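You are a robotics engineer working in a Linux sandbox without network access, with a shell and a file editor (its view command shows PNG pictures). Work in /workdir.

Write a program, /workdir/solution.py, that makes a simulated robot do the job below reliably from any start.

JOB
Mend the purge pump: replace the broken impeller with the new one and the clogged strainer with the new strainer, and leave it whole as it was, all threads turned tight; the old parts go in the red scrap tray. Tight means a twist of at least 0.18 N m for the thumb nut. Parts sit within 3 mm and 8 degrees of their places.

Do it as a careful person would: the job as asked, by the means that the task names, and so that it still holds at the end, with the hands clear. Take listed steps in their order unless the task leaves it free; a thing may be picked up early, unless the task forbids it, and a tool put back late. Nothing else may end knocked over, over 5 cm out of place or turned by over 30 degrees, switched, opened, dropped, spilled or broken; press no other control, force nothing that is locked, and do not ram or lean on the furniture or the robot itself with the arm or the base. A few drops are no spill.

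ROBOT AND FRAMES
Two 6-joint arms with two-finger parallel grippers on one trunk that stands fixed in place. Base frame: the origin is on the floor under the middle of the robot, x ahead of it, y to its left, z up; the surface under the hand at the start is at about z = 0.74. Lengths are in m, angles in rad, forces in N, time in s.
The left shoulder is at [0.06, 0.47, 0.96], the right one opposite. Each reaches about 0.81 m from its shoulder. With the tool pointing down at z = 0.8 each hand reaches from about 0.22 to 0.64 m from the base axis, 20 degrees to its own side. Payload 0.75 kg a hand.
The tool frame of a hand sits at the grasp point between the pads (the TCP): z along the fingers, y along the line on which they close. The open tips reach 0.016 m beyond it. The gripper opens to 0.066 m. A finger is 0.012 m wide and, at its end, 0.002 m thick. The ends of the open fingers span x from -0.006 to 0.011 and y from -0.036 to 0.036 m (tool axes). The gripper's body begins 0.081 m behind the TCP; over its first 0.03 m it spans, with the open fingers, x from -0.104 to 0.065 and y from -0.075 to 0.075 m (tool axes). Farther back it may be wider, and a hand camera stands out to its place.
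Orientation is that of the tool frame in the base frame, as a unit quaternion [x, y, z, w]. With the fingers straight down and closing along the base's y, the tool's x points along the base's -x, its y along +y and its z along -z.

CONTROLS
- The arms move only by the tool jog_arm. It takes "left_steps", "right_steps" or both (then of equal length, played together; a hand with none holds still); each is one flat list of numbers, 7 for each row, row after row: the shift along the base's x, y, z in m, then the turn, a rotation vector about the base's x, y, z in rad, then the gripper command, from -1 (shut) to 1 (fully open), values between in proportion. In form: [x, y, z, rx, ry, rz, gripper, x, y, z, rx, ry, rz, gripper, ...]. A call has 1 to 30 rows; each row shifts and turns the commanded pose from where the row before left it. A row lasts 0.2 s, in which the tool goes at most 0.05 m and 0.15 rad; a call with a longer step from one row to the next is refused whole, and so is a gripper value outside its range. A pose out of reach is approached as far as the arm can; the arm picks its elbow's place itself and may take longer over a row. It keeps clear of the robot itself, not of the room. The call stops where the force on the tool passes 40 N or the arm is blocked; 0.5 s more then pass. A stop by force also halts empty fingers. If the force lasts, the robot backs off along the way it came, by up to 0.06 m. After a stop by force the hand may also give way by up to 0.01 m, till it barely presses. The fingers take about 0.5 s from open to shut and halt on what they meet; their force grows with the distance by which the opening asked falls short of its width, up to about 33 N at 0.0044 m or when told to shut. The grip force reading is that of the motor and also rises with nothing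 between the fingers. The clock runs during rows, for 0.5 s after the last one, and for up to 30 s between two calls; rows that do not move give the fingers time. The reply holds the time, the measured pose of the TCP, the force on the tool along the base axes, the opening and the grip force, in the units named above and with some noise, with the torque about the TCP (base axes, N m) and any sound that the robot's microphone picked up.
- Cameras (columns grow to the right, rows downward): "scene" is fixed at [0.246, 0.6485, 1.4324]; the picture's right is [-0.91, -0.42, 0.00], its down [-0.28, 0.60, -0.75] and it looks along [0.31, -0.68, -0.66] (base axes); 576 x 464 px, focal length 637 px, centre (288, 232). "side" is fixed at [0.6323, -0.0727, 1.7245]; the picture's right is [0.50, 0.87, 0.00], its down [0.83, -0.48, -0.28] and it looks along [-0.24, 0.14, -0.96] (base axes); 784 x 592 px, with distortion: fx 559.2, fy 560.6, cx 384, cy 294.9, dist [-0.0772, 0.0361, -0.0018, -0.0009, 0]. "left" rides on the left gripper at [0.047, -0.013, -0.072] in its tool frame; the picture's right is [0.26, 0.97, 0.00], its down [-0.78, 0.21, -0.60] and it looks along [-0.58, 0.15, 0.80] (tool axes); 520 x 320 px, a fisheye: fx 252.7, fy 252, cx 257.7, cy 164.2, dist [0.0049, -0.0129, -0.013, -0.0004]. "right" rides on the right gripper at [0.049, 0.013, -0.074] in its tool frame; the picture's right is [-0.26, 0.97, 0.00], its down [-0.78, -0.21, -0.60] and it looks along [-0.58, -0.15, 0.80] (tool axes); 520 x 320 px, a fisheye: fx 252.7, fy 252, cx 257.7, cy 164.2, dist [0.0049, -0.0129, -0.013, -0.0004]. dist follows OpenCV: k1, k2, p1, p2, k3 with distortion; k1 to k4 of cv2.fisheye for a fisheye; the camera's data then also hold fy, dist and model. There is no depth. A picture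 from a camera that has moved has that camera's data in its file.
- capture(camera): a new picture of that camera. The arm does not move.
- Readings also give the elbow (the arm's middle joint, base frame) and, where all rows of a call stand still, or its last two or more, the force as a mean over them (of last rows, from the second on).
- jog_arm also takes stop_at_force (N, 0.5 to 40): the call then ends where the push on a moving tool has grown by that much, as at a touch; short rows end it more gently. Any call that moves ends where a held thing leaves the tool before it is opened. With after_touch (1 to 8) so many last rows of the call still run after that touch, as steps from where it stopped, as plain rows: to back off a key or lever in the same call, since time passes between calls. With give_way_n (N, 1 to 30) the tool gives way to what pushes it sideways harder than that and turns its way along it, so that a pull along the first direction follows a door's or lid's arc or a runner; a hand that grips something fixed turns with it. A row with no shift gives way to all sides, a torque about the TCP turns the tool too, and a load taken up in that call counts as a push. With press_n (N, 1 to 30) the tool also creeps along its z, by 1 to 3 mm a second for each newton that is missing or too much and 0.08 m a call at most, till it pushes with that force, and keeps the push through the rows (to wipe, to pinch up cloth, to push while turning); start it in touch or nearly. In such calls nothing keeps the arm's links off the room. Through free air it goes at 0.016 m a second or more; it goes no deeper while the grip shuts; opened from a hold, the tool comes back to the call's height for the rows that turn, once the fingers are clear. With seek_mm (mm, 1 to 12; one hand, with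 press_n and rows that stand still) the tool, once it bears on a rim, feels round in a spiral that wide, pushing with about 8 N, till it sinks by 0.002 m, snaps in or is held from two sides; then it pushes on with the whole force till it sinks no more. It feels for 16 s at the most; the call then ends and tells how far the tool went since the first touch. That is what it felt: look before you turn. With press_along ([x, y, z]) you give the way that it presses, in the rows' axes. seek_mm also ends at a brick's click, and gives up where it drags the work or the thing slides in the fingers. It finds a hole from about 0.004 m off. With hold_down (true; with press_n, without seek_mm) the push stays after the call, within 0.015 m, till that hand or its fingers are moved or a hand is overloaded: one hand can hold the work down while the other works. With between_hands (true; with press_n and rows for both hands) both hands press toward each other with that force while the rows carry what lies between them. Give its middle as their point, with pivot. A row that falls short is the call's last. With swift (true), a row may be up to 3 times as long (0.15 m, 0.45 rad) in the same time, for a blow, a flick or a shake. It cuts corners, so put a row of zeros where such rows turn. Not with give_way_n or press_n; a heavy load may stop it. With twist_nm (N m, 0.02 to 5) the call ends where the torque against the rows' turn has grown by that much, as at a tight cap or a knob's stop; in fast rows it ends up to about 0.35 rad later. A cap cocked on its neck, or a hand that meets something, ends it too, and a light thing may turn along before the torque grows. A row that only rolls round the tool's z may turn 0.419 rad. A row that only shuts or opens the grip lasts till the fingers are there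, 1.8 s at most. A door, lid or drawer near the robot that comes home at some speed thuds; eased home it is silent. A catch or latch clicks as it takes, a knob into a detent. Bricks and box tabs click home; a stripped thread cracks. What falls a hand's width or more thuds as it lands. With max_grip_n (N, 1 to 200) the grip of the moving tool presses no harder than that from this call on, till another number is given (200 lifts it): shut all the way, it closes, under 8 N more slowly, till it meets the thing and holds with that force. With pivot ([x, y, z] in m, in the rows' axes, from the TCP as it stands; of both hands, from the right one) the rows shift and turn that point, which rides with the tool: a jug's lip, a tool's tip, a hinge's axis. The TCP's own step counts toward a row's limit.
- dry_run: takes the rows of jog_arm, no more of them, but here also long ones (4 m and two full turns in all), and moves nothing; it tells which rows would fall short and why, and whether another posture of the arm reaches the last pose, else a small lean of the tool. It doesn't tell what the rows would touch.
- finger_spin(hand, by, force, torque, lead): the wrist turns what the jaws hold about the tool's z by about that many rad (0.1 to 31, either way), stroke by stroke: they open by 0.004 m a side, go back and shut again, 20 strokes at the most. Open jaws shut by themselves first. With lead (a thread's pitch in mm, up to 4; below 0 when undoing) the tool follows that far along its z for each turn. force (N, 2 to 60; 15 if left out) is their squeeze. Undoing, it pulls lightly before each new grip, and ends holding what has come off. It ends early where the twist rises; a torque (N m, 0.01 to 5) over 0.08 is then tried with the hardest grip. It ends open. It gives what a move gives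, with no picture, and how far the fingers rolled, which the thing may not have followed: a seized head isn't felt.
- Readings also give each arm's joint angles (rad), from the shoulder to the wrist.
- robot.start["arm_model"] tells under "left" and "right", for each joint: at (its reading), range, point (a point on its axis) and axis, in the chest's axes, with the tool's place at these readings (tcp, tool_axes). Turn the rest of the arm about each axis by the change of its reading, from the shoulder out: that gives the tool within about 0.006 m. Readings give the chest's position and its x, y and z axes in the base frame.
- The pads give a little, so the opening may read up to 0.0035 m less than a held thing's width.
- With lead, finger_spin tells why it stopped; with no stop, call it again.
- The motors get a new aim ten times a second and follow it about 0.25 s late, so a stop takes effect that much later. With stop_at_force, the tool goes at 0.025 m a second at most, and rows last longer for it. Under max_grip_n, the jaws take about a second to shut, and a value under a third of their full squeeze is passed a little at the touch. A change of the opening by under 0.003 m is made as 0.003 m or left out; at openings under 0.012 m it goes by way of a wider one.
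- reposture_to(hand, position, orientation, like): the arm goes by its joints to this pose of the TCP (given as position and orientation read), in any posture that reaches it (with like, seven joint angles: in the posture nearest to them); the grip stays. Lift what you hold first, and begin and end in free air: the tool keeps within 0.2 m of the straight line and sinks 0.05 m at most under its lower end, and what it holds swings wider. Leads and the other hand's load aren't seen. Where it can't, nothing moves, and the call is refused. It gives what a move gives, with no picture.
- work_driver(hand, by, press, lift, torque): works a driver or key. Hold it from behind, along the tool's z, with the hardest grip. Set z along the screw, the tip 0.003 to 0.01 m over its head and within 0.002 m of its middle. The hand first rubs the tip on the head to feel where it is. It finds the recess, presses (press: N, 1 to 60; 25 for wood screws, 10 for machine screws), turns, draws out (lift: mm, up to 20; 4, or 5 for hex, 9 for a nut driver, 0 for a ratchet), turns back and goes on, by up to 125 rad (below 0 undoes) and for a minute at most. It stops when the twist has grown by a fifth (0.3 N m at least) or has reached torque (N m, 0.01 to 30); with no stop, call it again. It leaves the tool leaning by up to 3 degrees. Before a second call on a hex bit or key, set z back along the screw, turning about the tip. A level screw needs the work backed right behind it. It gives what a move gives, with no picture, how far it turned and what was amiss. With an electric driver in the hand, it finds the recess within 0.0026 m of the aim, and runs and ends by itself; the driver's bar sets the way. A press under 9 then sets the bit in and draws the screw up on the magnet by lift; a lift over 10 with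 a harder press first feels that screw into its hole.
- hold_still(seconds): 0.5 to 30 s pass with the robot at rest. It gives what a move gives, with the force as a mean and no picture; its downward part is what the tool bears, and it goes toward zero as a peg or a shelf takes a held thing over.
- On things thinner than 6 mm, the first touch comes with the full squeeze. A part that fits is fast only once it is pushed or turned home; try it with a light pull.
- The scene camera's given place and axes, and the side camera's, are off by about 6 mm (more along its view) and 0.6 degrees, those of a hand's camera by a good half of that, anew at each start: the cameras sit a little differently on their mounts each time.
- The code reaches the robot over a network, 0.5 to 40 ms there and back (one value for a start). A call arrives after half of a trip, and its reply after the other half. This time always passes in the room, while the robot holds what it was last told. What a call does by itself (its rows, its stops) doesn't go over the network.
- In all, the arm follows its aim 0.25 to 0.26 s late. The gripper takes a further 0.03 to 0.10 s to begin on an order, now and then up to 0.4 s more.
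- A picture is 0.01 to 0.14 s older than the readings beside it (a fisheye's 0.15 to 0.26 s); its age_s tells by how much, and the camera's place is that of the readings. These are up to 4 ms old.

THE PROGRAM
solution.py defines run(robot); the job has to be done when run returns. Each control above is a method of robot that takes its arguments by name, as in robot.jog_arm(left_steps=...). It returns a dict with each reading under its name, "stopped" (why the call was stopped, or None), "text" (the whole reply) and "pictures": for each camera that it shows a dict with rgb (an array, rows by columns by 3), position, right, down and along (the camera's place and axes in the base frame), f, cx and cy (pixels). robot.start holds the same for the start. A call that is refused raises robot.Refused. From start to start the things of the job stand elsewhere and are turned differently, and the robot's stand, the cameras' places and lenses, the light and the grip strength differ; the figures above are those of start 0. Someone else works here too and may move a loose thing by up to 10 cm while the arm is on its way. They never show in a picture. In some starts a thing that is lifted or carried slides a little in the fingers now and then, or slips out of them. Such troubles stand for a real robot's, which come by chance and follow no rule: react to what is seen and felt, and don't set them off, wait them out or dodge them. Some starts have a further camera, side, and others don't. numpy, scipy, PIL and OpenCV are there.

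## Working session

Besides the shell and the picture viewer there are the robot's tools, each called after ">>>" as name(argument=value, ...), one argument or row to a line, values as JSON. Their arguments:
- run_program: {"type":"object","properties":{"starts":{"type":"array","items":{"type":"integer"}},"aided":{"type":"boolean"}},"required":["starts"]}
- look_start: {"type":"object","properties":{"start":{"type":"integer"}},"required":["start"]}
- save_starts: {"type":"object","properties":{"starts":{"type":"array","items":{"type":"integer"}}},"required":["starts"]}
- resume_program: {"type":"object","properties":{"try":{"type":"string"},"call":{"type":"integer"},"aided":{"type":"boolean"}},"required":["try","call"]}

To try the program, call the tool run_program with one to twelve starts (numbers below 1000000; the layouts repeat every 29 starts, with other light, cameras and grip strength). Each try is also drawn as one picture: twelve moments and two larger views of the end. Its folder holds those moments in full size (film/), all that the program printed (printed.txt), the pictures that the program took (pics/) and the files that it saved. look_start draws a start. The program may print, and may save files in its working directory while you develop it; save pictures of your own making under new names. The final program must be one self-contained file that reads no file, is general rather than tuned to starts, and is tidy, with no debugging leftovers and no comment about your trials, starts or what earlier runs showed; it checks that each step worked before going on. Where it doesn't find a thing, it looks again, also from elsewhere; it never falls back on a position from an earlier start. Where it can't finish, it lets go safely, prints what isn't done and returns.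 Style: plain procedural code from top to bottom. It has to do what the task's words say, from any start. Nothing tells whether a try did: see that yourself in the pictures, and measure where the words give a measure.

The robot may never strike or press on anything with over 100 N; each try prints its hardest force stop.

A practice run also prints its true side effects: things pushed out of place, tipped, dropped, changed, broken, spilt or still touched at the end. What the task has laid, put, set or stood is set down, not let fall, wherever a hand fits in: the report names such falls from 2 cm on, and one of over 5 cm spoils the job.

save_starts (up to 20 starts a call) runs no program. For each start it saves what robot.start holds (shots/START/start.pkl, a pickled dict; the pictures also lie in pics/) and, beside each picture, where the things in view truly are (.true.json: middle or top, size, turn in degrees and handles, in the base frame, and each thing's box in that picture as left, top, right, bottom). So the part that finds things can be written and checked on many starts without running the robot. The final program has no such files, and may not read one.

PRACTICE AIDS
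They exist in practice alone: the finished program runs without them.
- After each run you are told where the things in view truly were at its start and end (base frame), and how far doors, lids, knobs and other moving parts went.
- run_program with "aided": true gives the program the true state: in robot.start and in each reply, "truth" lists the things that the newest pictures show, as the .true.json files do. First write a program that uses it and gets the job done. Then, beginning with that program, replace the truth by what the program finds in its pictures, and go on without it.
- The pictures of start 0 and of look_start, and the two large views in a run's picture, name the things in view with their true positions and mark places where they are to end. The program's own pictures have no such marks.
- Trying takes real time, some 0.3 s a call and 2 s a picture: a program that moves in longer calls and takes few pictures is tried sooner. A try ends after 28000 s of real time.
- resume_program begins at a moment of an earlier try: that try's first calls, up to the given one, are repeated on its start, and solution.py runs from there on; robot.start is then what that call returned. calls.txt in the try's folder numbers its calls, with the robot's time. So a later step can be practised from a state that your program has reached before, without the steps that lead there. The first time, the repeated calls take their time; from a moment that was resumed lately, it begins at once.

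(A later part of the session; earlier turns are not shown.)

View /workdir/v/plan.png

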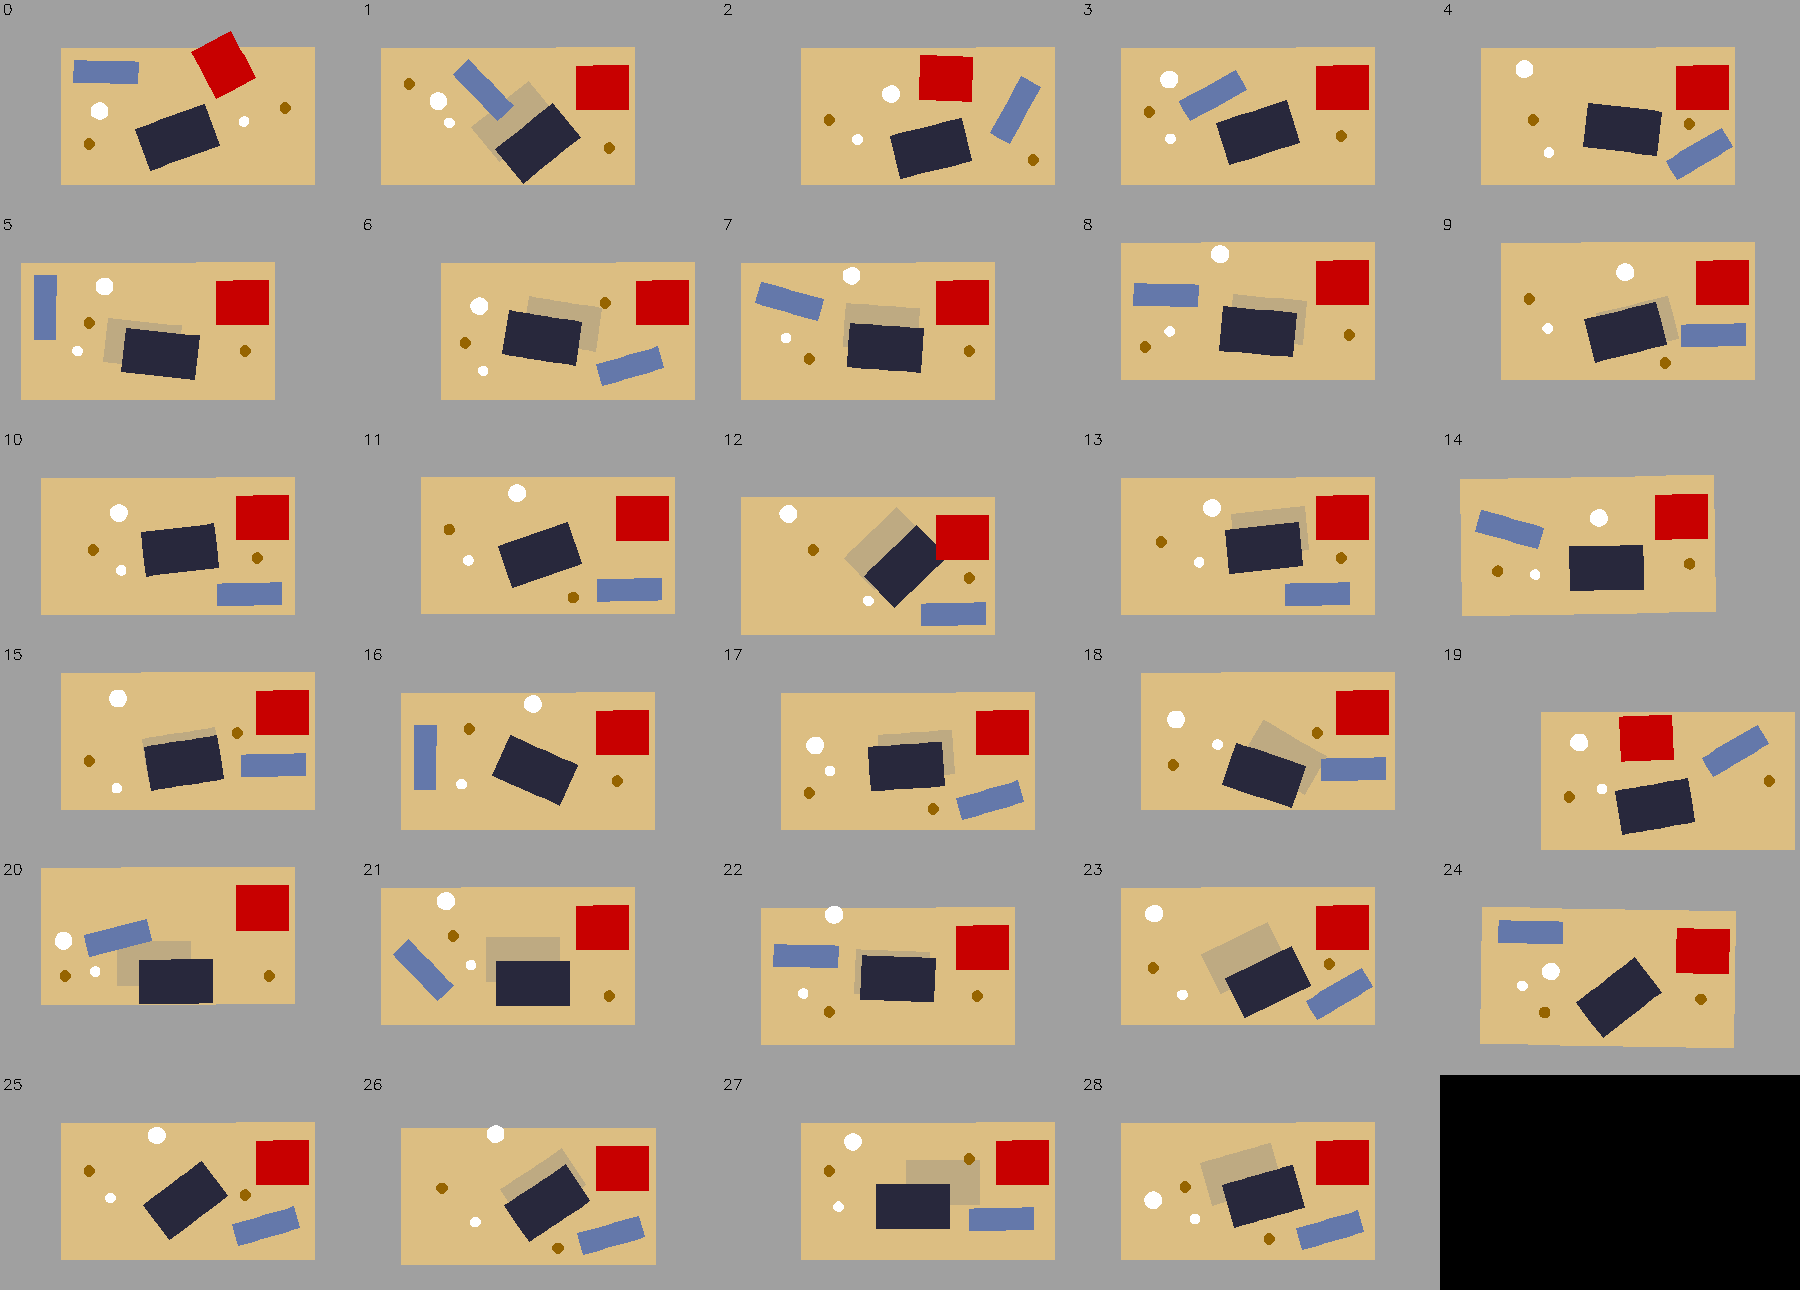

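```bash
cd /workdir && ls && wc -l src/* && cat src/a_head.py && cat dev/wrap.py
```

```text
dev
pics
runs
shots
solution.py
src
start0
v
  350 src/a_head.py
  365 src/b_vision.py
   82 src/c_look.py
  136 src/d_survey.py
  316 src/e_skills.py
  189 src/f_steps.py
 1438 total
"""Mend the purge pump: open it, swap the impeller and the strainer, and close it tight.

The arms are soft and their readings are some millimetres off, so every grasp and fit is
measured with the hand's own camera, by laying the outline of the thing over the picture.
Poses are 4 x 4 matrices. A thing's frame stands at its foot, with z up.
"""
from types import SimpleNamespace

import cv2
import numpy as np
from numpy.linalg import inv, norm
from scipy.optimize import least_squares
from scipy.spatial.transform import Rotation

HANDS = ("left", "right")
SIDE = {"left": 1, "right": -1}
JOINTS = [0, 1, 3, 4, 5, 6]     # the readings of the six joints that move
DOWN = np.diag([-1.0, 1.0, -1.0])
OPEN = 0.066                    # widest opening of a gripper
TIP = 0.016                     # from the TCP to the fingertips
WRIST = 0.2                     # from the wrist to the TCP
EASY_REACH = 0.545              # shoulder to wrist, seen from above, for steady work
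FULL_REACH = 0.59               # shoulder to wrist at the most
BOARD = 0.749                   # height of the board that the things stand on
BOARD_HALF = np.array([0.317, 0.17])
CARRY = BOARD + 0.135           # height of the fingertips on the way
STUD = 0.066                    # from the middle of the pump to each stud
PITCH = 0.001
THREAD = 0.006                  # how far a nut rises till it is free
STROKE = 1.8                    # how far the fingers can turn a nut beside the domes
TWIST = 0.24                    # the nuts are turned on till they take this torque

job = SimpleNamespace()         # the robot, its last reply and what is known of the things
arms = {}


class Trouble(Exception):
    """A step did not work."""


# ---------------------------------------------------------------- poses

def rot(vector):
    angle = norm(vector)
    if angle < 1e-12:
        return np.eye(3)
    x, y, z = np.asarray(vector) / angle
    cross = np.array([[0, -z, y], [z, 0, -x], [-y, x, 0]])
    return np.eye(3) + np.sin(angle) * cross + (1 - np.cos(angle)) * cross @ cross


def pose(axes, place):
    frame = np.eye(4)
    frame[:3, :3], frame[:3, 3] = axes, place
    return frame


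def level(x, y, z, yaw=0.0):
    return pose(rot([0, 0, yaw]), [x, y, z])


def nudge(change):
    return pose(rot(change[3:]), change[:3])


def raised(frame, height):
    return level(0, 0, height) @ frame


def apply(frame, points):
    return np.asarray(points, float) @ frame[:3, :3].T + frame[:3, 3]


def gap(goal, frame):
    """The shift and the turn that take the frame to the goal."""
    turn = Rotation.from_matrix(goal[:3, :3] @ frame[:3, :3].T).as_rotvec()
    return np.r_[goal[:3, 3] - frame[:3, 3], turn]


def partway(frame, change, share):
    return pose(rot(change[3:] * share) @ frame[:3, :3], frame[:3, 3] + change[:3] * share)


def square(axes):
    return Rotation.from_matrix(axes).as_matrix()


def wrap(angle, period=2 * np.pi):
    return (angle + period / 2) % period - period / 2


def yaw_of(frame):
    return np.arctan2(-frame[0, 1], frame[1, 1])


def tilt_of(frame):
    return np.arccos(np.clip(frame[2, 2], -1, 1))


def tips_at(place, yaw, lean=0.0, inset=0.0):
    """The tool with its fingertips at a place; it leans back from the way that yaw points."""
    return pose(rot([0, 0, yaw]) @ rot([0, -lean, 0]) @ DOWN, place) @ level(-inset, 0, -TIP)


# ---------------------------------------------------------------- the arms' geometry

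def arm_model(start, hand):
    given, chest = start["arm_model"][hand], np.array(start["chest position"])
    tcp = pose(square(np.array(given["tool_axes"]).T), given["tcp"] + chest)
    point, axis = np.array(given["point"])[JOINTS] + chest, np.array(given["axis"])[JOINTS]
    axis /= norm(axis, axis=1)[:, None]
    sign = np.r_[np.ones(5), -np.sign(axis[5] @ tcp[:3, 2])]    # a positive roll unscrews
    point[5], axis[5] = tcp[:3, 3], -tcp[:3, 2]
    return SimpleNamespace(tcp=tcp, point=point, axis=axis, sign=sign,
                           at=np.array(given["at"])[JOINTS] * sign)


def forward(hand, angles):
    """The tool's pose and the Jacobian at these joint angles."""
    model, frame, points, axes = arms[hand].model, np.eye(4), [], []
    for point, axis, angle in zip(model.point, model.axis, angles - model.at):
        points.append(apply(frame, point))
        axes.append(frame[:3, :3] @ axis)
        turn = rot(axis * angle)
        frame = frame @ pose(turn, point - turn @ point)
    frame = frame @ model.tcp
    return frame, np.vstack([np.cross(axes, frame[:3, 3] - points).T, np.transpose(axes)])


def inverse(hand, goal, angles):
    for _ in range(40):
        frame, jacobian = forward(hand, angles)
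        miss = gap(goal, frame)
        if np.abs(miss).max() < 1e-7:
            break
        change = np.linalg.solve(jacobian.T @ jacobian + 1e-7 * np.eye(6), jacobian.T @ miss)
        angles = angles + change * min(1, 0.3 / np.abs(change).max())
    return angles


def joints(hand):
    return np.array(job.reply[hand + "_joint angles"])[JOINTS] * arms[hand].model.sign


def width(hand):
    return job.reply[hand + "_width"]


def errors(hand):
    """What is known of the errors of the six joint readings and of the camera's mount."""
    return job.state[12 * HANDS.index(hand):][:12]


def true_forward(hand, angles):
    return forward(hand, angles + errors(hand)[:6])


def true_inverse(hand, goal, angles):
    offset = errors(hand)[:6]
    return inverse(hand, within_reach(hand, goal), angles + offset) - offset


def tool(hand):
    return true_forward(hand, joints(hand))[0]


def mount(hand):
    return nudge(errors(hand)[6:]) @ arms[hand].mount


def pump():
    return level(job.state[24], job.state[25], BOARD, job.state[26])


def learn(slopes, miss, noise):
    """A Kalman step on the errors of both arms and the place of the pump."""
    gain = job.doubt @ slopes.T @ inv(slopes @ job.doubt @ slopes.T + np.diag(np.square(noise)))
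    job.state = job.state + gain @ miss
    job.doubt = job.doubt - gain @ slopes @ job.doubt


def shoulder(hand):
    return arms[hand].model.point[1]


def reach(hand, place):
    return norm(np.asarray(place)[..., :2] - shoulder(hand)[:2], axis=-1)


def outward(hand, place):
    return np.arctan2(place[1] - shoulder(hand)[1], place[0] - shoulder(hand)[0])


def lean_for(hand, place, yaw):
    """The least lean of the tool that keeps the wrist within easy reach."""
    for lean in np.arange(0, 0.7, 0.02):
        wrist = apply(tips_at(place, yaw, lean), [0, 0, -WRIST])
        if reach(hand, wrist) < EASY_REACH + 0.14 * max(0, lean - 0.45):
            break
    return lean


def within_reach(hand, goal):
    """The goal, drawn level towards the shoulder as far as the arm's length asks."""
    wrist = apply(goal, [0, 0, -WRIST]) - shoulder(hand)
    excess = max(0, 1 - np.sqrt(FULL_REACH ** 2 - wrist[2] ** 2) / norm(wrist[:2]))
    return level(*(-excess * wrist[:2]), 0) @ goal


# ---------------------------------------------------------------- moving

def send(hand, aims, **options):
    """Jog through joint aims; a plain number among them is a new opening of the fingers."""
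    arm, rows = arms[hand], []
    for aim in aims:
        if np.isscalar(aim):
            arm.opening, aim = aim, arm.aim
        start = forward(hand, arm.aim)[0]
        if np.array_equal(aim[:5], arm.aim[:5]):
            change = np.r_[0, 0, 0, start[:3, 2] * (arm.aim[5] - aim[5])]
            count = int(norm(change) / 0.415) + 1
        else:
            change = gap(forward(hand, aim)[0], start)
            count = int(max(norm(change[:3]) / 0.049, norm(change[3:]) / 0.149)) + 1
        rows += [[*(change / count), 2 * arm.opening / OPEN - 1]] * count
        arm.aim = aim
    for first in range(0, len(rows), 30):
        steps = {hand + "_steps": np.ravel(rows[first:first + 30]).tolist()}
        job.reply = job.robot.jog_arm(**steps, **options)
        stopped = job.reply["stopped"]
        if stopped:
            arm.aim = joints(hand)
            if options and ("twist" in stopped or "torque" in stopped):
                return
            raise Trouble(f"the {hand} arm {stopped}")
        if "out of reach" in job.reply["text"]:
            arm.aim = aim_for(hand, joints(hand))
            raise Trouble(f"the {hand} arm fell short")


def aim_for(hand, angles, way=0):
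    """The aim that holds these angles against the sag, or drives them one way against friction."""
    frame, jacobian = forward(hand, angles)
    tool_lever = np.cross(jacobian[3:].T, frame[:3, 2])[:, 2]
    arm_lever = jacobian[2] - WRIST * tool_lever
    sag = arm_lever * [0, 0.0414, 0.0204, 0, 0, 0] + tool_lever * [0, 0, 0, 0.005, 0.005, 0]
    play = np.array([0.0021, 0.0024 - 0.0243 * arm_lever[1], 0.0056, 0.0021, 0.0024, 0.0014])
    return angles + sag + way * play + arms[hand].load * (jacobian[2] / 220 + 0.033 * way * play)


def follow(hand, path, press=False):
    """Drive the joints along a path; then ease off, unless the hand is to keep pressing."""
    arm, way, aims = arms[hand], np.zeros(6), []
    for before, angles in zip([joints(hand)] + path, path):
        if np.abs(angles - before)[:5].max() > 0.6 or angles[2] < 0.45:
            raise Trouble(f"the {hand} arm can't go that way smoothly")
        way = np.where(np.abs(angles - before) > 3e-4, np.sign(angles - before), way)
        aims.append(aim_for(hand, angles, way))
    send(hand, aims + aims[-1:] + ([] if press else [aim_for(hand, path[-1])]))
    if not press:       # the sum of the rows drifts off the true command; the joints tell by how much
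        arm.aim = arm.aim + 0.12 * np.clip(aim_for(hand, joints(hand)) - arm.aim, -0.03, 0.03)


def move(hand, *goals, speed=0.15, opening=None, press=False):
    """Take the tool through these poses on straight lines; empty fingers open on the way."""
    if opening and not arms[hand].held:
        arms[hand].opening = opening
    start, path = tool(hand), [joints(hand)]
    for goal in goals:
        goal = within_reach(hand, goal)
        change, first = gap(goal, start), len(path)
        count = int(max(norm(change[:3]) / (0.2 * speed), norm(change[3:]) / 0.12)) + 1
        for share in np.arange(1, count + 1) / count:
            path.append(true_inverse(hand, partway(start, change, share), path[-1]))
        rolls = np.linspace(path[first - 1][5], wrap(path[-1][5]), count + 1)[1:]
        for angles, roll in zip(path[first:], rolls):
            angles[5] = roll
        start = goal
    follow(hand, path[1:], press)


def tip_state(hand, angles):
    """Pose and Jacobian of the point between the fingertips."""
    frame, jacobian = true_forward(hand, angles)
    jacobian[:3] += np.cross(jacobian[3:].T, TIP * frame[:3, 2]).T
    return frame @ level(0, 0, TIP), jacobian


def creep(hand, goal, press=False, speed=0.02):
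    """A short way by shoulder and wrist alone; friction keeps the other joints still."""
    angles, path = joints(hand), []
    start, end = apply(tool(hand), [0, 0, TIP]), apply(goal, [0, 0, TIP])
    for place in np.linspace(start, end, int(norm(end - start) / (0.2 * speed)) + 2)[1:]:
        angles = angles.copy()
        for _ in range(2):
            frame, jacobian = tip_state(hand, angles)
            angles[[1, 3, 4]] += np.linalg.solve(jacobian[:3, [1, 3, 4]], place - frame[:3, 3])
        path.append(angles)
    follow(hand, path, press)


def settle(hand, goal, across=0.001, height=0.002, tilt=0.03, yaw=0.03, tries=5):
    """Correct the tool's pose till the fingertips are that near to where the goal has them."""
    extra = np.zeros(6)
    for attempt in range(tries):
        angles = joints(hand)
        frame, jacobian = tip_state(hand, angles)
        miss = gap(goal @ level(0, 0, TIP), frame)
        if norm(miss[3:5]) > tilt and attempt < tries - 2:
            rows, used = range(6), range(6)
        elif abs(miss[2]) > height:
            rows, used = [0, 1, 2, 5], [1, 3, 4, 5]
        elif norm(miss[:2]) > across or abs(miss[5]) > yaw:
            rows, used = [0, 1, 5], [3, 4, 5]
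        else:
            return
        change = np.zeros(6)
        change[used] = np.linalg.solve(jacobian[np.ix_(rows, used)], miss[rows])
        change *= (np.abs(change) > 0.0015) * min(1, 0.2 / np.abs(change).max())
        follow(hand, [angles + change + extra * ((change + extra) * change > 0)])
        extra += 0.35 * (angles + change - joints(hand)) * (change != 0)


def relax(hand):
    send(hand, [aim_for(hand, joints(hand))])


def rolled(hand, roll):
    return np.r_[arms[hand].aim[:5], roll]


def overhead(frame):
    return raised(frame, max(0, CARRY - apply(frame, [0, 0, TIP])[2]))


def travel(hand, goal, opening=None):
    """Up, over everything on the board, and down to the goal; the other hand makes way first."""
    if job.working not in (hand, None):
        park(job.working)
    job.working = hand
    if overhead(tool(hand))[2, 3] > tool(hand)[2, 3] + 0.01:
        move(hand, overhead(tool(hand)), speed=0.1)
    move(hand, overhead(goal), overhead(goal), goal, opening=opening)


def park(hand):
    travel(hand, tips_at([0.28, 0.42 * SIDE[hand], 0.98], 0))
    job.working = None


"""development wrapper: logging, marks, resume"""
import sys,glob,types,pickle,time,traceback,os
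import numpy as np, cv2
def source(): return ''.join(open(f).read() for f in sorted(glob.glob('/workdir/src/[a-z]_*.py'))).rstrip()+'\n'
def load(path=None):
    P=types.ModuleType('P')
    if path: open(path,'w').write(source())
    exec(compile(source(),os.path.abspath(path or 'P.py'),'exec'),P.__dict__); return P
mm=lambda v:' '.join('%.1f'%(x*1000) for x in np.ravel(v))
D=types.SimpleNamespace(n=0,k=0,truth=None,log=[],fits=[],pics=[])
class Recorder:
    def __init__(s,robot): s.robot=robot; s.start=robot.start; s.Refused=robot.Refused
    def __getattr__(s,name):
        def f(**kw):
            r=getattr(s.robot,name)(**kw); D.n+=1
            if name=='capture':
                D.truth=r.get('truth'); p=r['pictures'][kw['camera']]; p['n']=D.n; p['truth']=D.truth; p['cam']=kw['camera']
            else:
                D.log.append((D.n,name,kw,r)); odd=[l for l in r['text'].split('\n') if any(w in l for w in('reach','sound','heard','stopped'))]
                if odd or r['stopped']: print('  !',D.n,r['stopped'],odd)
            return r
        return f
def draw(P,view,solids,T,f=2,ground='wood'):
    im=(255*(view.picture['rgb']/255.)**.75).astype(np.uint8); im=cv2.resize(im,None,fx=f,fy=f,interpolation=cv2.INTER_CUBIC)
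    fit=P.refine(view,P.outline(solids,ground),P.inv(view.pose)@T,np.eye(4),np.full(6,1e-9),np.zeros(6),(2.5,))
    if fit.score:
        for u,w in zip(P.pixels(view.picture,P.apply(P.inv(view.pose)@T,fit.points)),fit.weight): cv2.circle(im,tuple(int(round(v*16)) for v in (u+.5)*f-.5),16 if f>1.5 else 8,(0,255,0) if w>.35 else (255,0,0),-1,cv2.LINE_AA,4)
    return im
def true(name,near=None):
    c=[t for t in D.truth or [] if name in t['name'] and 'tilt' in t]
    if near is not None: c.sort(key=lambda t:np.linalg.norm(np.array(t['centre'])-near))
    return c[0] if c else None
def tname(p): return 'thumb nut' if 'nut' in p.name else p.name
def tstr(t): return '%s y%d t%d'%(' '.join('%d'%round(x*1000) for x in t['centre']),t['yaw'],t['tilt']) if t else ''
def hook(P):
    loc=P.locate
    def locate(view,solids,guess,doubt,pivot=None,ground='wood'):
        T,s=loc(view,solids,guess,doubt,pivot,ground); who=sys._getframe(1).f_code.co_name
        D.fits.append(dict(n=D.n,who=who,picture=view.picture,pose=view.pose,clear=np.packbits(view.clear),solids=solids,guess=guess,doubt=doubt,pivot=pivot,ground=ground,T=T,score=s))
        e=P.gap(T,guess); print('   fit',D.n,who,'%.2f'%s,'d',mm(e[:3]),'|',' '.join('%d'%round(x*1000) for x in e[3:]),'at',mm(T[:3,3])); return T,s
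    P.locate=locate
    def note(tag,hand,found=None,*more):
        r=P.job.reply; a=P.arms[hand]; s=''
        if a.held and found is not None:
            R=P.inv(found)@P.tool(hand)@a.hold; s='foot %s tilt %s yaw %d'%(mm(R[:3,3]-a.held.seat),mm(R[:2,2]),P.yaw_of(R)*1000 if a.held is P.job.cover else 0)
        elif found is not None: s='tip '+mm(P.apply(P.inv(found)@P.tool(hand),[0,0,.016]))
        print(' ',D.n,tag,s,'defl',*np.round((a.aim-P.aim_for(hand,P.joints(hand)))*1000).astype(int),'w',mm(P.width(hand)),'Fz',r[hand+'_wrist_force'][2],'M',r[hand+'_ft_torque'][2],*more)
    P.note=note
    def spy(name):
        f=getattr(P,name)
        def g(*a,**k):
            T,s=f(*a,**k); print('   spot',D.n,sys._getframe(1).f_code.co_name,'%.2f'%s,mm(T[:2,3]),'%d'%np.degrees(P.yaw_of(T))); return T,s
        setattr(P,name,g)
    spy('best_pose')
    co=P.carry_out
    def carry_out(name,*a):
        ok=co(name,*a); D.k+=1; print('STEP',name,ok); mark(P,'%d'%D.k); return ok
    P.carry_out=carry_out
def mark(P,tag):
    pickle.dump(({k:v for k,v in vars(P.job).items() if k!='robot'},P.arms,D.n),open(f'state_{tag}.pkl','wb'))
    print('MARK',tag,D.n,'t',P.job.reply['time'],'|',*['%s %s;'%(t['name'].replace('purge pump ','')[:9],tstr(t)) for t in D.truth or [] if 'tilt' in t and 'shirt' not in t['name']])
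def restore(P,robot,f):
    s,a,D.n=pickle.load(open(f,'rb')); vars(P.job).update(s); P.arms.update(a); P.job.robot=robot
def probe(robot,main):
    robot=Recorder(robot); t=time.time(); out=sys.stdout; sys.stdout=open('out.txt','w',1); P=load('P.py'); hook(P)
    try: main(P,robot)
    except Exception: print(traceback.format_exc()[-900:])
    finally: pickle.dump((D.log,D.fits),open('log.pkl','wb')); print('real %d cpu %d'%(time.time()-t,time.process_time())); sys.stdout=out
def from_truth(P,T=None):
    D.truth=T or D.truth; j=P.job
    for p in j.new+[j.tray]:
        t=true(p.name)
        if t and p.where in('board','lost'): p.where='board'; p.pose=P.level(*t['centre'][:2],P.BOARD,np.radians(t['yaw'])); p.hand=min(P.HANDS,key=lambda h:P.reach(h,p.pose[:3,3]))
    t=true('board'); j.board=P.level(*t['centre'][:2],P.BOARD,np.radians(t['yaw']))
def fits(run): return pickle.load(open(f'/workdir/runs/{run}/log.pkl','rb'))[1]
def view(P,f):
    v=P.view_of(f['picture']); v.pose=f['pose']; v.clear=np.unpackbits(f['clear'])[:v.clear.size].reshape(v.clear.shape); return v
```

```bash
cd /workdir && cat src/b_vision.py src/c_look.py
```

```text
# ---------------------------------------------------------------- cameras

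def pixels(picture, points):
    """Where points, given in a hand camera's frame, lie in its picture."""
    radius = np.hypot(points[..., 0], points[..., 1]) + 1e-12
    angle = np.arctan2(radius, points[..., 2])
    k1, k2, k3, k4 = picture["dist"]
    a2 = np.minimum(angle * angle, 1.7)
    scale = angle * (1 + a2 * (k1 + a2 * (k2 + a2 * (k3 + a2 * k4)))) / radius
    return np.stack([picture["cx"] + picture["f"] * points[..., 0] * scale,
                     picture["cy"] + picture["fy"] * points[..., 1] * scale], -1)


def sample(image, spots):
    spots = spots.astype(np.float32)
    return cv2.remap(image, spots[..., 0], spots[..., 1], cv2.INTER_LINEAR,
                     borderMode=cv2.BORDER_REPLICATE)


def view_of(picture):
    """A picture with its brightness and warmth, and the pixels that count."""
    soft = cv2.GaussianBlur(picture["rgb"].astype(np.float32), (0, 0), 0.7)
    clear = np.zeros(soft.shape[:2], np.uint8)
    clear[2:-2, 2:-2] = 1
    rows, columns = np.indices(clear.shape)
    clear[np.hypot(columns - picture["cx"], rows - picture["cy"]) > 1.037 * picture["f"]] = 0
    return SimpleNamespace(picture=picture, clear=clear, rgb=soft,
                           tones=np.dstack([soft.mean(2), soft[..., 0] - soft[..., 2]]))


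def without(view, frame, hulls):
    """The view, less what these convex hulls cover of it."""
    covered = np.zeros_like(view.clear)
    for hull in hulls:
        points = apply(inv(view.pose) @ frame, hull)
        if points[:, 2].min() > 0:
            corners = np.round(pixels(view.picture, points)).astype(np.int32)
            cv2.fillConvexPoly(covered, cv2.convexHull(corners), 1)
    covered = cv2.dilate(covered, np.ones((7, 7), np.uint8))
    return SimpleNamespace(**{**vars(view), "clear": view.clear * (1 - covered)})


def snap(hand):
    view = view_of(job.robot.capture(camera=hand)["pictures"][hand])
    view.pose, view.wood = tool(hand) @ mount(hand), arms[hand].wood
    return without(view, view.pose @ inv(arms[hand].mount), finger_hulls(width(hand)))


# ---------------------------------------------------------------- shapes

# The ranges of brightness and of warmth; where two do not overlap, their edge has a known sign.
PAINT = {
    "any": (0, 255, -2, 2), "dark": (0, 39, -2, 2), "well": (0, 49, -2, 2),
    "wood": (90, 255, 0.25, 0.7), "plate": (10, 85, -0.12, 0.1), "steel": (0, 255, -0.1, 0.3),
    "blue": (10, 110, -0.7, -0.13), "deck": (50, 170, -0.7, -0.13), "flank": (10, 49, -0.7, -0.13),
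    "grey": (75, 220, -0.25, 0.03), "shade": (30, 74, -0.2, 0.2),
    "brass": (40, 255, 0.1, 2), "knurl": (20, 200, 0.4, 2), "red": (20, 89, 0.8, 2),
    "white": (171, 255, -0.1, 0.2), "ivory": (40, 170, -0.1, 0.6),
    "brown": (40, 89, 0.1, 2), "grime": (20, 89, 0.1, 2),
}


def box(x, y, half_x, half_y, low, high, top="any", side="any", lines="tbv"):
    """An upright solid. The lines that show are those at its top, its bottom, or vertical."""
    return SimpleNamespace(round=False, middle=np.array([x, y]), half=np.array([half_x, half_y]),
                           low=low, high=high, top=top, side=side, lines=lines)


def drum(x, radius, low, high, top="any", side="any", lines="tbv"):
    solid = box(x, 0, radius, radius, low, high, top, side, lines)
    solid.round = True
    return solid


def hole(x, radius, height, paint="dark"):
    return drum(x, radius, height - 0.002, height + 1e-5, paint, paint, "t")


def shifted(solids, x, z):
    return [SimpleNamespace(**{**vars(solid), "middle": solid.middle + [x, 0],
                               "low": solid.low + z, "high": solid.high + z}) for solid in solids]


def impeller_shape(top, side):
    return [drum(0, 0.021, 0, 0.002, top, side, "t"), drum(0, 0.0069, 0, 0.026, top, side, "t"),
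            hole(0, 0.0025, 0.026)]


def strainer_shape(top, side):
    return [drum(0, 0.012, 0, 0.028, top, side)]


NUT = [drum(0, 0.013, 0.0077, 0.0185, "brass", "knurl"), hole(0, 0.0028, 0.0185)]
COVER = [box(0, 0, 0.08, 0.027, 0, 0.008, "grey", "shade", "t"),
         drum(-0.022, 0.0133, 0.008, 0.0215, "grey", "shade", "bv"),
         drum(-0.022, 0.0115, 0.008, 0.023, "grey", "shade", "t"),
         drum(0.029, 0.0174, 0.008, 0.0215, "grey", "shade", "bv"),
         drum(0.029, 0.0156, 0.008, 0.023, "grey", "shade", "t")]
TRAY = [box(0, 0, 0.065, 0.055, 0, 0.025, "red", "red", "tb")]
PUMP_BASE = [box(0, 0, 0.0914, 0.0544, 0.0042, 0.0072, "plate", "plate", "tb"),
             drum(-0.022, 0.024, 0, 0.0455, "any", "any", ""),
             drum(0.028, 0.016, 0, 0.0455, "blue", "blue", ""),
             box(-0.022, 0.04, 0.006, 0.014, 0.05, 0.063, "any", "any", ""),
             box(0.022, 0.04, 0.006, 0.014, 0.05, 0.063, "any", "any", ""),
             drum(-STUD, 0.0026, 0.066, 0.088, "steel", "steel", ""),
             drum(STUD, 0.0026, 0.066, 0.088, "steel", "steel", "")]
PUMP_SHUT = [box(0, 0, 0.0795, 0.0284, 0.0455, 0.069, "blue", "blue", "bv")]
PUMP_OPEN = [box(0, 0, 0.0795, 0.0286, 0.046, 0.066, "deck", "flank"),
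             hole(-0.0215, 0.0225, 0.066, "well"), hole(0.029, 0.013, 0.066, "well")]


def pump_shape():
    """The pump with the parts that are on it now."""
    solids = PUMP_BASE + (PUMP_SHUT if job.cover.where == "pump" else PUMP_OPEN)
    for part in job.parts:
        if part.where == "pump":
            solids = solids + shifted(part.shape, part.seat[0], part.seat[2] + part.rise)
    return solids


def hulls_of(solids):
    """Convex pieces, short enough to stay convex in a fisheye's picture."""
    hulls, angles = [], np.linspace(0, 2 * np.pi, 24, endpoint=False)
    for solid in solids:
        rings = [np.c_[np.cos(angles), np.sin(angles)]] if solid.round else [
            [(x + dx, y) for dx in (0, 0.25) for y in (-1, 0, 1)] for x in np.arange(-1, 1, 0.25)]
        hulls += [[(*spot, z) for spot in solid.middle + solid.half * ring
                   for z in (solid.low, solid.high)] for ring in rings]
    return hulls


def finger_hulls(opening):
    blade = [(0.008, 0, 0.016), (0.008, 0.002, 0.016), (-0.0014, 0, 0.016), (-0.026, 0.0066, -0.052),
             (0.018, 0.023, -0.033), (0.018, 0.005, -0.033), (0.01, 0.007, -0.066),
             (-0.02, 0.007, -0.066)]
    knuckle = [(0.0175 + 0.0085 * np.cos(angle), y, -0.044 + 0.0085 * np.sin(angle))
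               for angle in np.linspace(-1, 2, 8) for y in (0.0055, 0.0265)]
    knuckle += [(0.022, 0.007, -0.07), (0.022, 0.03, -0.07), (-0.02, 0.007, -0.066)]
    return [(np.array(hull) + [0, opening / 2, 0]) * [1, side, 1]
            for side in (-1, 1) for hull in (blade, knuckle)]


def finger_edges(hand, opening):
    points, ways, signs = [], [], []
    for side in (-1, 1):
        lines = [((0.0086, 0.0023, 0.0154), (0.0149, 0.0152, -0.0145), 20, -1)]
        if side == SIDE[hand] or opening > 0.045:
            lines += [((-0.0016, 0.0001, 0.0142), (-0.0226, 0.006, -0.0452), 24, 1),
                      ((0.006, 0, 0.016), (0.001, 0, 0.016), 5, 1)]
        for start, end, count, dark in lines:
            line = (np.linspace(start, end, count) + [0, opening / 2, 0]) * [1, side, 1]
            points += list(line)
            ways += [(line[1] - line[0]) / norm(line[1] - line[0])] * count
            signs += [[dark * side, 0]] * count
    return np.array(points), np.array(ways), np.array(signs)


def distance(solids, frame, points):
    """How far each point is from the nearest of the solids."""
    points, nearest = apply(inv(frame), points), np.inf
    for solid in solids:
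        offset = np.abs(points[..., :2] - solid.middle)
        across = (np.maximum(norm(offset, axis=-1) - solid.half[0], 0) if solid.round
                  else norm(np.maximum(offset - solid.half, 0), axis=-1))
        nearest = np.minimum(nearest, np.hypot(across, np.maximum(points[..., 2] - solid.high, 0)))
    return nearest


def cast(solids, eye, points, ground, shrink=0.0):
    """Where the rays from the eye through the points first meet a solid, and the paint there."""
    rays = points - eye
    rays[np.abs(rays) < 1e-9] = 1e-9
    flat = rays[:, :2]
    nearest = np.full(len(points), np.inf)
    paint = np.tile(np.array(PAINT[ground], float), (len(points), 1))
    for solid in solids:
        start, half = eye[:2] - solid.middle, solid.half - shrink
        lids = np.sort((np.array([solid.low, solid.high - shrink]) - eye[2]) / rays[:, 2:], 1)
        if solid.round:
            length = (flat ** 2).sum(1)
            middle = -(flat @ start) / length
            chord = middle ** 2 - (start @ start - half[0] ** 2) / length
            chord = np.sign(chord) * np.sqrt(np.abs(chord))
            near, far = middle - chord, middle + chord
        else:
            walls = np.sort([(-half - start) / flat, (half - start) / flat], 0)
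            near, far = walls[0].max(1), walls[1].min(1)
        enter = np.maximum(near, lids[:, 0])
        hit = (enter > 0) & (enter < np.minimum(far, lids[:, 1])) & (enter < nearest)
        nearest[hit] = enter[hit]
        paint[hit] = np.where((near > lids[:, 0])[hit, None], PAINT[solid.side], PAINT[solid.top])
    return nearest, paint


def wire(solids, eye):
    """Points along the solids' lines, and the way that each line runs there."""
    points, ways, straight = [], [], []
    for solid in solids:
        heights = [z for z, key in ((solid.high, "t"), (solid.low, "b")) if key in solid.lines]
        if solid.round:
            radius, towards = solid.half[0], eye[:2] - solid.middle
            angles = np.linspace(0, 2 * np.pi, min(60, int(3200 * radius) + 6), endpoint=False)
            ring = np.c_[np.cos(angles), np.sin(angles), 0 * angles]
            for z in heights:
                points.append([*solid.middle, z] + radius * ring)
                ways.append(np.cross([0, 0, 1], ring))
            spread = np.arccos(min(1, radius / norm(towards)))
            angles = np.arctan2(towards[1], towards[0]) + np.array([-spread, spread])
            posts = solid.middle + radius * np.c_[np.cos(angles), np.sin(angles)]
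        else:
            posts = solid.middle + solid.half * [(-1, -1), (1, -1), (1, 1), (-1, 1)]
            straight += [((*posts[k - 1], z), (*posts[k], z)) for z in heights for k in range(4)]
        if "v" in solid.lines:
            straight += [((*post, solid.low), (*post, solid.high)) for post in posts]
    for start, end in np.array(straight):
        count = int(np.clip(norm(end - start) / 0.0025, 2, 60))
        points.append(start + (end - start) * (np.arange(count)[:, None] + 0.5) / count)
        ways.append(np.tile((end - start) / norm(end - start), (count, 1)))
    return np.vstack(points), np.vstack(ways)


def outline(solids, ground="wood"):
    """A function that gives the edges which an eye sees: their points, ways and signs."""
    def edges(eye):
        points, ways = wire(solids, eye)
        across, far = np.cross(points - eye, ways), norm(points - eye, axis=1)
        size = norm(across, axis=1) + 1e-12
        across *= (0.0005 * far / size)[:, None]
        one = cast(solids, eye, points - across, ground)[1]
        other = cast(solids, eye, points + across, ground)[1]
        signs = 1.0 * (other[:, ::2] > one[:, 1::2]) - (one[:, ::2] > other[:, 1::2])
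        seen = cast(solids, eye, points, ground, 1e-4)[0] > 0.999
        seen &= (size > 0.25 * far) & (one != other).any(1)
        return points[seen], ways[seen], signs[seen]
    return edges


# ---------------------------------------------------------------- fitting outlines to pictures
# A thing's pose in the camera is sought as outer @ nudge(change) @ inner,
# where doubt tells how large each of the six parts of the change may be.

def trace(view, frame, points, ways):
    """The edge points in the picture, their normals, and which of them are in sight."""
    spots = pixels(view.picture, apply(frame, points))
    along = pixels(view.picture, apply(frame, points + 1e-4 * ways)) - spots
    along /= norm(along, axis=1)[:, None] + 1e-12
    column, row = np.clip(np.round(spots).astype(int), 0, np.array(view.clear.shape[::-1]) - 1).T
    return spots, np.c_[-along[:, 1], along[:, 0]], view.clear[row, column] > 0


def crossings(view, spots, normals, signs, span):
    """The three strongest edges across each spot: how far off they are, and how sure."""
    offsets = np.arange(-span - 1, span + 1.01, 0.5)
    lines = spots[:, None] + offsets[:, None] * normals[:, None]
    along = normals[:, None, ::-1] * [1, -1]
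    tones = sum(sample(view.tones, lines + k * along) for k in (-1.5, 0, 1.5)) / 3
    slope = tones[:, 2:] - tones[:, :-2]
    mean = cv2.blur(tones, (17, 1), borderType=cv2.BORDER_REPLICATE)[:, 1:-1] + [30, 0]
    slope[..., 1] -= slope[..., 0] * mean[..., 1] / mean[..., 0]
    slope = slope / mean[..., :1]
    slope = np.where(signs[:, None] != 0, slope * signs[:, None], 0.8 * np.abs(slope))
    strength = np.maximum(slope.sum(-1), 0)
    before, here, after = strength[:, :-2], strength[:, 1:-1], strength[:, 2:]
    peaks = np.where((here > before) & (here >= after), here, 0)
    places = offsets[2:-2] + 0.25 * (before - after) / np.minimum(before - 2 * here + after, -1e-9)
    best = np.argsort(-peaks, axis=1)[:, :3]
    peaks = np.take_along_axis(peaks, best, 1)
    trust = peaks ** 2 / (peaks ** 2 + 0.025 ** 2) * np.sqrt(peaks / (peaks[:, :1] + 1e-9))
    return np.take_along_axis(places, best, 1), trust


def refine(view, edges, outer, inner, doubt, change, spans=(6, 3, 2.5)):
    """Draw the outline onto the nearest edges. The score is the share of it that lies on one."""
    for span in spans:
        frame = outer @ nudge(change) @ inner
        points, ways, signs = edges(inv(frame)[:3, 3])
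        spots, normals, seen = trace(view, frame, points, ways)
        if seen.sum() < 12:
            return SimpleNamespace(change=change, score=0.0, weight=np.zeros(0))
        points, spots, normals = points[seen], spots[seen], normals[seen]
        places, trust = crossings(view, spots, normals, signs[seen], span)

        def moved(change):
            now = pixels(view.picture, apply(outer @ nudge(change) @ inner, points))
            return ((now - spots) * normals).sum(1)

        slopes = np.array([moved(change + 1e-5 * unit) / 1e-5 for unit in np.eye(6)]).T * doubt
        for blur in np.geomspace(0.6 * span, max(0.8, 0.2 * span), 6):
            misses = places - moved(change)[:, None]
            weights = trust / (1 + (misses / blur) ** 2) ** 2
            best = np.arange(len(points)), weights.argmax(1)
            pull = slopes.T * weights[best] / (2 * blur) ** 2
            change = change + doubt * np.linalg.solve(pull @ slopes + np.eye(6),
                                                      pull @ misses[best] - change / doubt)
    return SimpleNamespace(change=change, score=weights[best].mean(), weight=weights[best],
                           points=points, normals=normals,
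                           hits=spots + normals * places[best][:, None])


def guesses(view, edges, outer, inner, doubt, knee=0.06):
    """The four likeliest changes, out of many that are tried on an ever sharper picture."""
    random = np.random.default_rng(0)
    points, ways, signs = edges(inv(outer @ inner)[:3, 3])
    normals, seen = trace(view, outer @ inner, points, ways)[1:]
    some = np.argsort(random.random(len(points)) - 0.3 * seen)[:140]
    points, normals, signs = apply(inner, points[some]), np.float32(normals[some]), signs[some]
    light = view.tones[..., 0] + 30
    tones = cv2.GaussianBlur(np.dstack([np.log(light), view.tones[..., 1] / light]), (0, 0), 0.8)
    slopes = np.dstack(np.gradient(tones, axis=(1, 0))) * view.clear[..., None]
    changes = np.vstack([np.zeros(6), random.normal(size=(6000, 6)) * doubt])
    for blur, spread in ((4, 0.2), (2.5, 0.09), (1.5, 0)):
        field = cv2.GaussianBlur(slopes, (0, 0), blur) * (2.5 * blur) * view.clear[..., None]
        turns = outer[:3, :3] @ Rotation.from_rotvec(changes[:, 3:]).as_matrix()
        placed = points @ turns.transpose(0, 2, 1) + apply(outer, changes[:, :3])[:, None]
        spots = pixels(view.picture, np.float32(placed))
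        slope = sample(field, spots)
        slope = slope[..., :2] * normals[:, :1] + slope[..., 2:] * normals[:, 1:]
        power = np.maximum(np.where(signs != 0, slope * signs, 0.5 * np.abs(slope)).sum(-1), 0) ** 2
        scores = (power / (power + knee ** 2)).mean(1) - 0.002 * ((changes / doubt) ** 2).sum(1)
        best = []
        for index in np.argsort(-scores)[:600]:
            if not best or np.abs(spots[best] - spots[index]).mean((1, 2)).min() > 0.8 * blur:
                best.append(index)
            if len(best) == 20:
                break
        scatter = random.normal(size=(100, len(best), 6)) * doubt * spread
        scatter[0] = 0
        changes = (changes[best] + scatter).reshape(-1, 6)
    return changes[:4]


def locate(view, solids, guess, doubt, pivot=None, ground="wood"):
    """Where the view shows the solids, near a guessed pose, and the score of the fit."""
    pivot = guess if pivot is None else pivot
    problem = view, outline(solids, ground), inv(view.pose) @ pivot, inv(pivot) @ guess, np.array(doubt)
    fits = [refine(*problem, change) for change in guesses(*problem)]
    best = max(fits, key=lambda fit: fit.score * fit.weight.sum())
    return pivot @ nudge(best.change) @ inv(pivot) @ guess, best.score


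def calibrate(hand):
    """Over the bare board: find the camera's true place on the hand, and the board's colour."""
    doubt = np.array([0.002, 0.002, 0.0045, 0.005, 0.005, 0.005])
    inner, change, fits = inv(arms[hand].mount), None, []
    for opening in (OPEN, 0.02):
        send(hand, [opening])
        view = view_of(job.robot.capture(camera=hand)["pictures"][hand])
        problem = view, lambda eye: finger_edges(hand, width(hand)), np.eye(4), inner
        if change is None:
            change = guesses(*problem, 1.4 * doubt, knee=0.5)[0]
        fits.append(refine(*problem, 4 * doubt, change, (4, 3, 3)))
        change = fits[-1].change
        if fits[-1].score < 0.5:
            raise Trouble(f"the {hand} camera does not show the fingers clearly")

    def misses(change):
        return np.hstack([change / doubt] + [
            ((pixels(view.picture, apply(nudge(change) @ inner, fit.points)) - fit.hits)
             * fit.normals).sum(1) * np.sqrt(fit.weight) / 0.4 for fit in fits])

    arms[hand].mount = inv(nudge(least_squares(misses, change, x_scale=doubt).x) @ inner)
    arms[hand].wood = np.median(view.rgb[20:110, 170:350], axis=(0, 1))
    arms[hand].calibrated = True


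# ---------------------------------------------------------------- measuring from close by

def look(hand):
    """A view less the fingers and what they hold; this also measures how that sits in them."""
    arm, view, frame = arms[hand], snap(hand), tool(hand)
    part = arm.held
    if not part:
        return view
    if not grips(part):
        raise Trouble(f"the {part.name} is no longer between the fingers")
    doubt = [0.0025, 0.0004, 0.0025, 0.02, 0.05, 0.03]
    found, score = locate(view, part.shape, frame @ arm.hold, doubt, frame @ level(0, 0, 0.013), "any")
    if score > 0.3:
        arm.hold = inv(frame) @ found
    return without(view, frame @ arm.hold, hulls_of(part.shape))


def grips(part):
    return abs(width(part.hand) - part.width) < 0.003


def flat(doubt):
    """The doubts about the pose of a thing that stands on the board."""
    return [doubt, doubt, 0.0005 + 0.25 * doubt, 0.005, 0.005, 8 * doubt]


def see_loose(hand, thing, doubt):
    """The pose of a thing on the board as the hand sees it now."""
    found, score = locate(look(hand), thing.shape, thing.pose, flat(doubt))
    if score < 0.4:
        thing.where = "lost"
        raise Trouble(f"the {thing.name} does not show where it was")
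    thing.pose = level(*found[:3, 3], yaw_of(found))
    return thing.pose


def see_pump(hand, doubt=0.004):
    """The pump's pose as the hand sees it now. This also teaches the arm's errors."""
    view, frame = look(hand), tool(hand)
    for doubt in (doubt, 0.012):
        found, score = locate(view, pump_shape(), pump(), [doubt] * 3 + [5 * doubt] * 3, frame)
        if score > 0.42:
            break
        pump_may_have_moved(0.01)
    else:
        job.pump_known = False
        raise Trouble("the pump does not show where it was")
    first, slopes = 12 * HANDS.index(hand), np.zeros((6, 27))
    slopes[:, first:first + 6] = true_forward(hand, joints(hand))[1]
    slopes[:, first + 6:first + 12] = np.kron(np.eye(2), frame[:3, :3])
    slopes[[0, 1, 5], [24, 25, 26]] = -1
    slopes[:3, 26] = np.cross(frame[:3, 3] - pump()[:3, 3], [0, 0, 1])
    pump_may_have_moved(0.0005)
    learn(slopes, gap(pump() @ inv(found) @ frame, frame), [0.0006] * 3 + [0.003] * 3)
    correction = tool(hand) @ mount(hand) @ inv(view.pose)
    if arms[hand].held:
        arms[hand].hold = inv(tool(hand)) @ correction @ frame @ arms[hand].hold
    view.pose, job.view = correction @ view.pose, view
    return correction @ found


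def pump_may_have_moved(by=0.003):
    job.doubt[24:, 24:] += np.diag([by, by, 6 * by]) ** 2


def seat_of(part, pump_pose, height=None):
    return pump_pose @ level(part.seat[0], 0, part.seat[2] + part.rise if height is None else height)


def see_nut(nut):
    """The pump's pose, and how high the nut stands over the cover."""
    pump_may_have_moved()
    found = see_pump(nut.hand, 0.003)
    doubt = [1e-4, 1e-4, 0.002, 0.002, 0.002, 1e-6]
    frame = locate(job.view, NUT, seat_of(nut, found), doubt, ground="any")[0]
    return found, (inv(found) @ frame)[2, 3] - nut.seat[2]


def loose_things():
    return [thing for thing in job.parts + [job.tray] if thing.where in ("board", "tray")]
```

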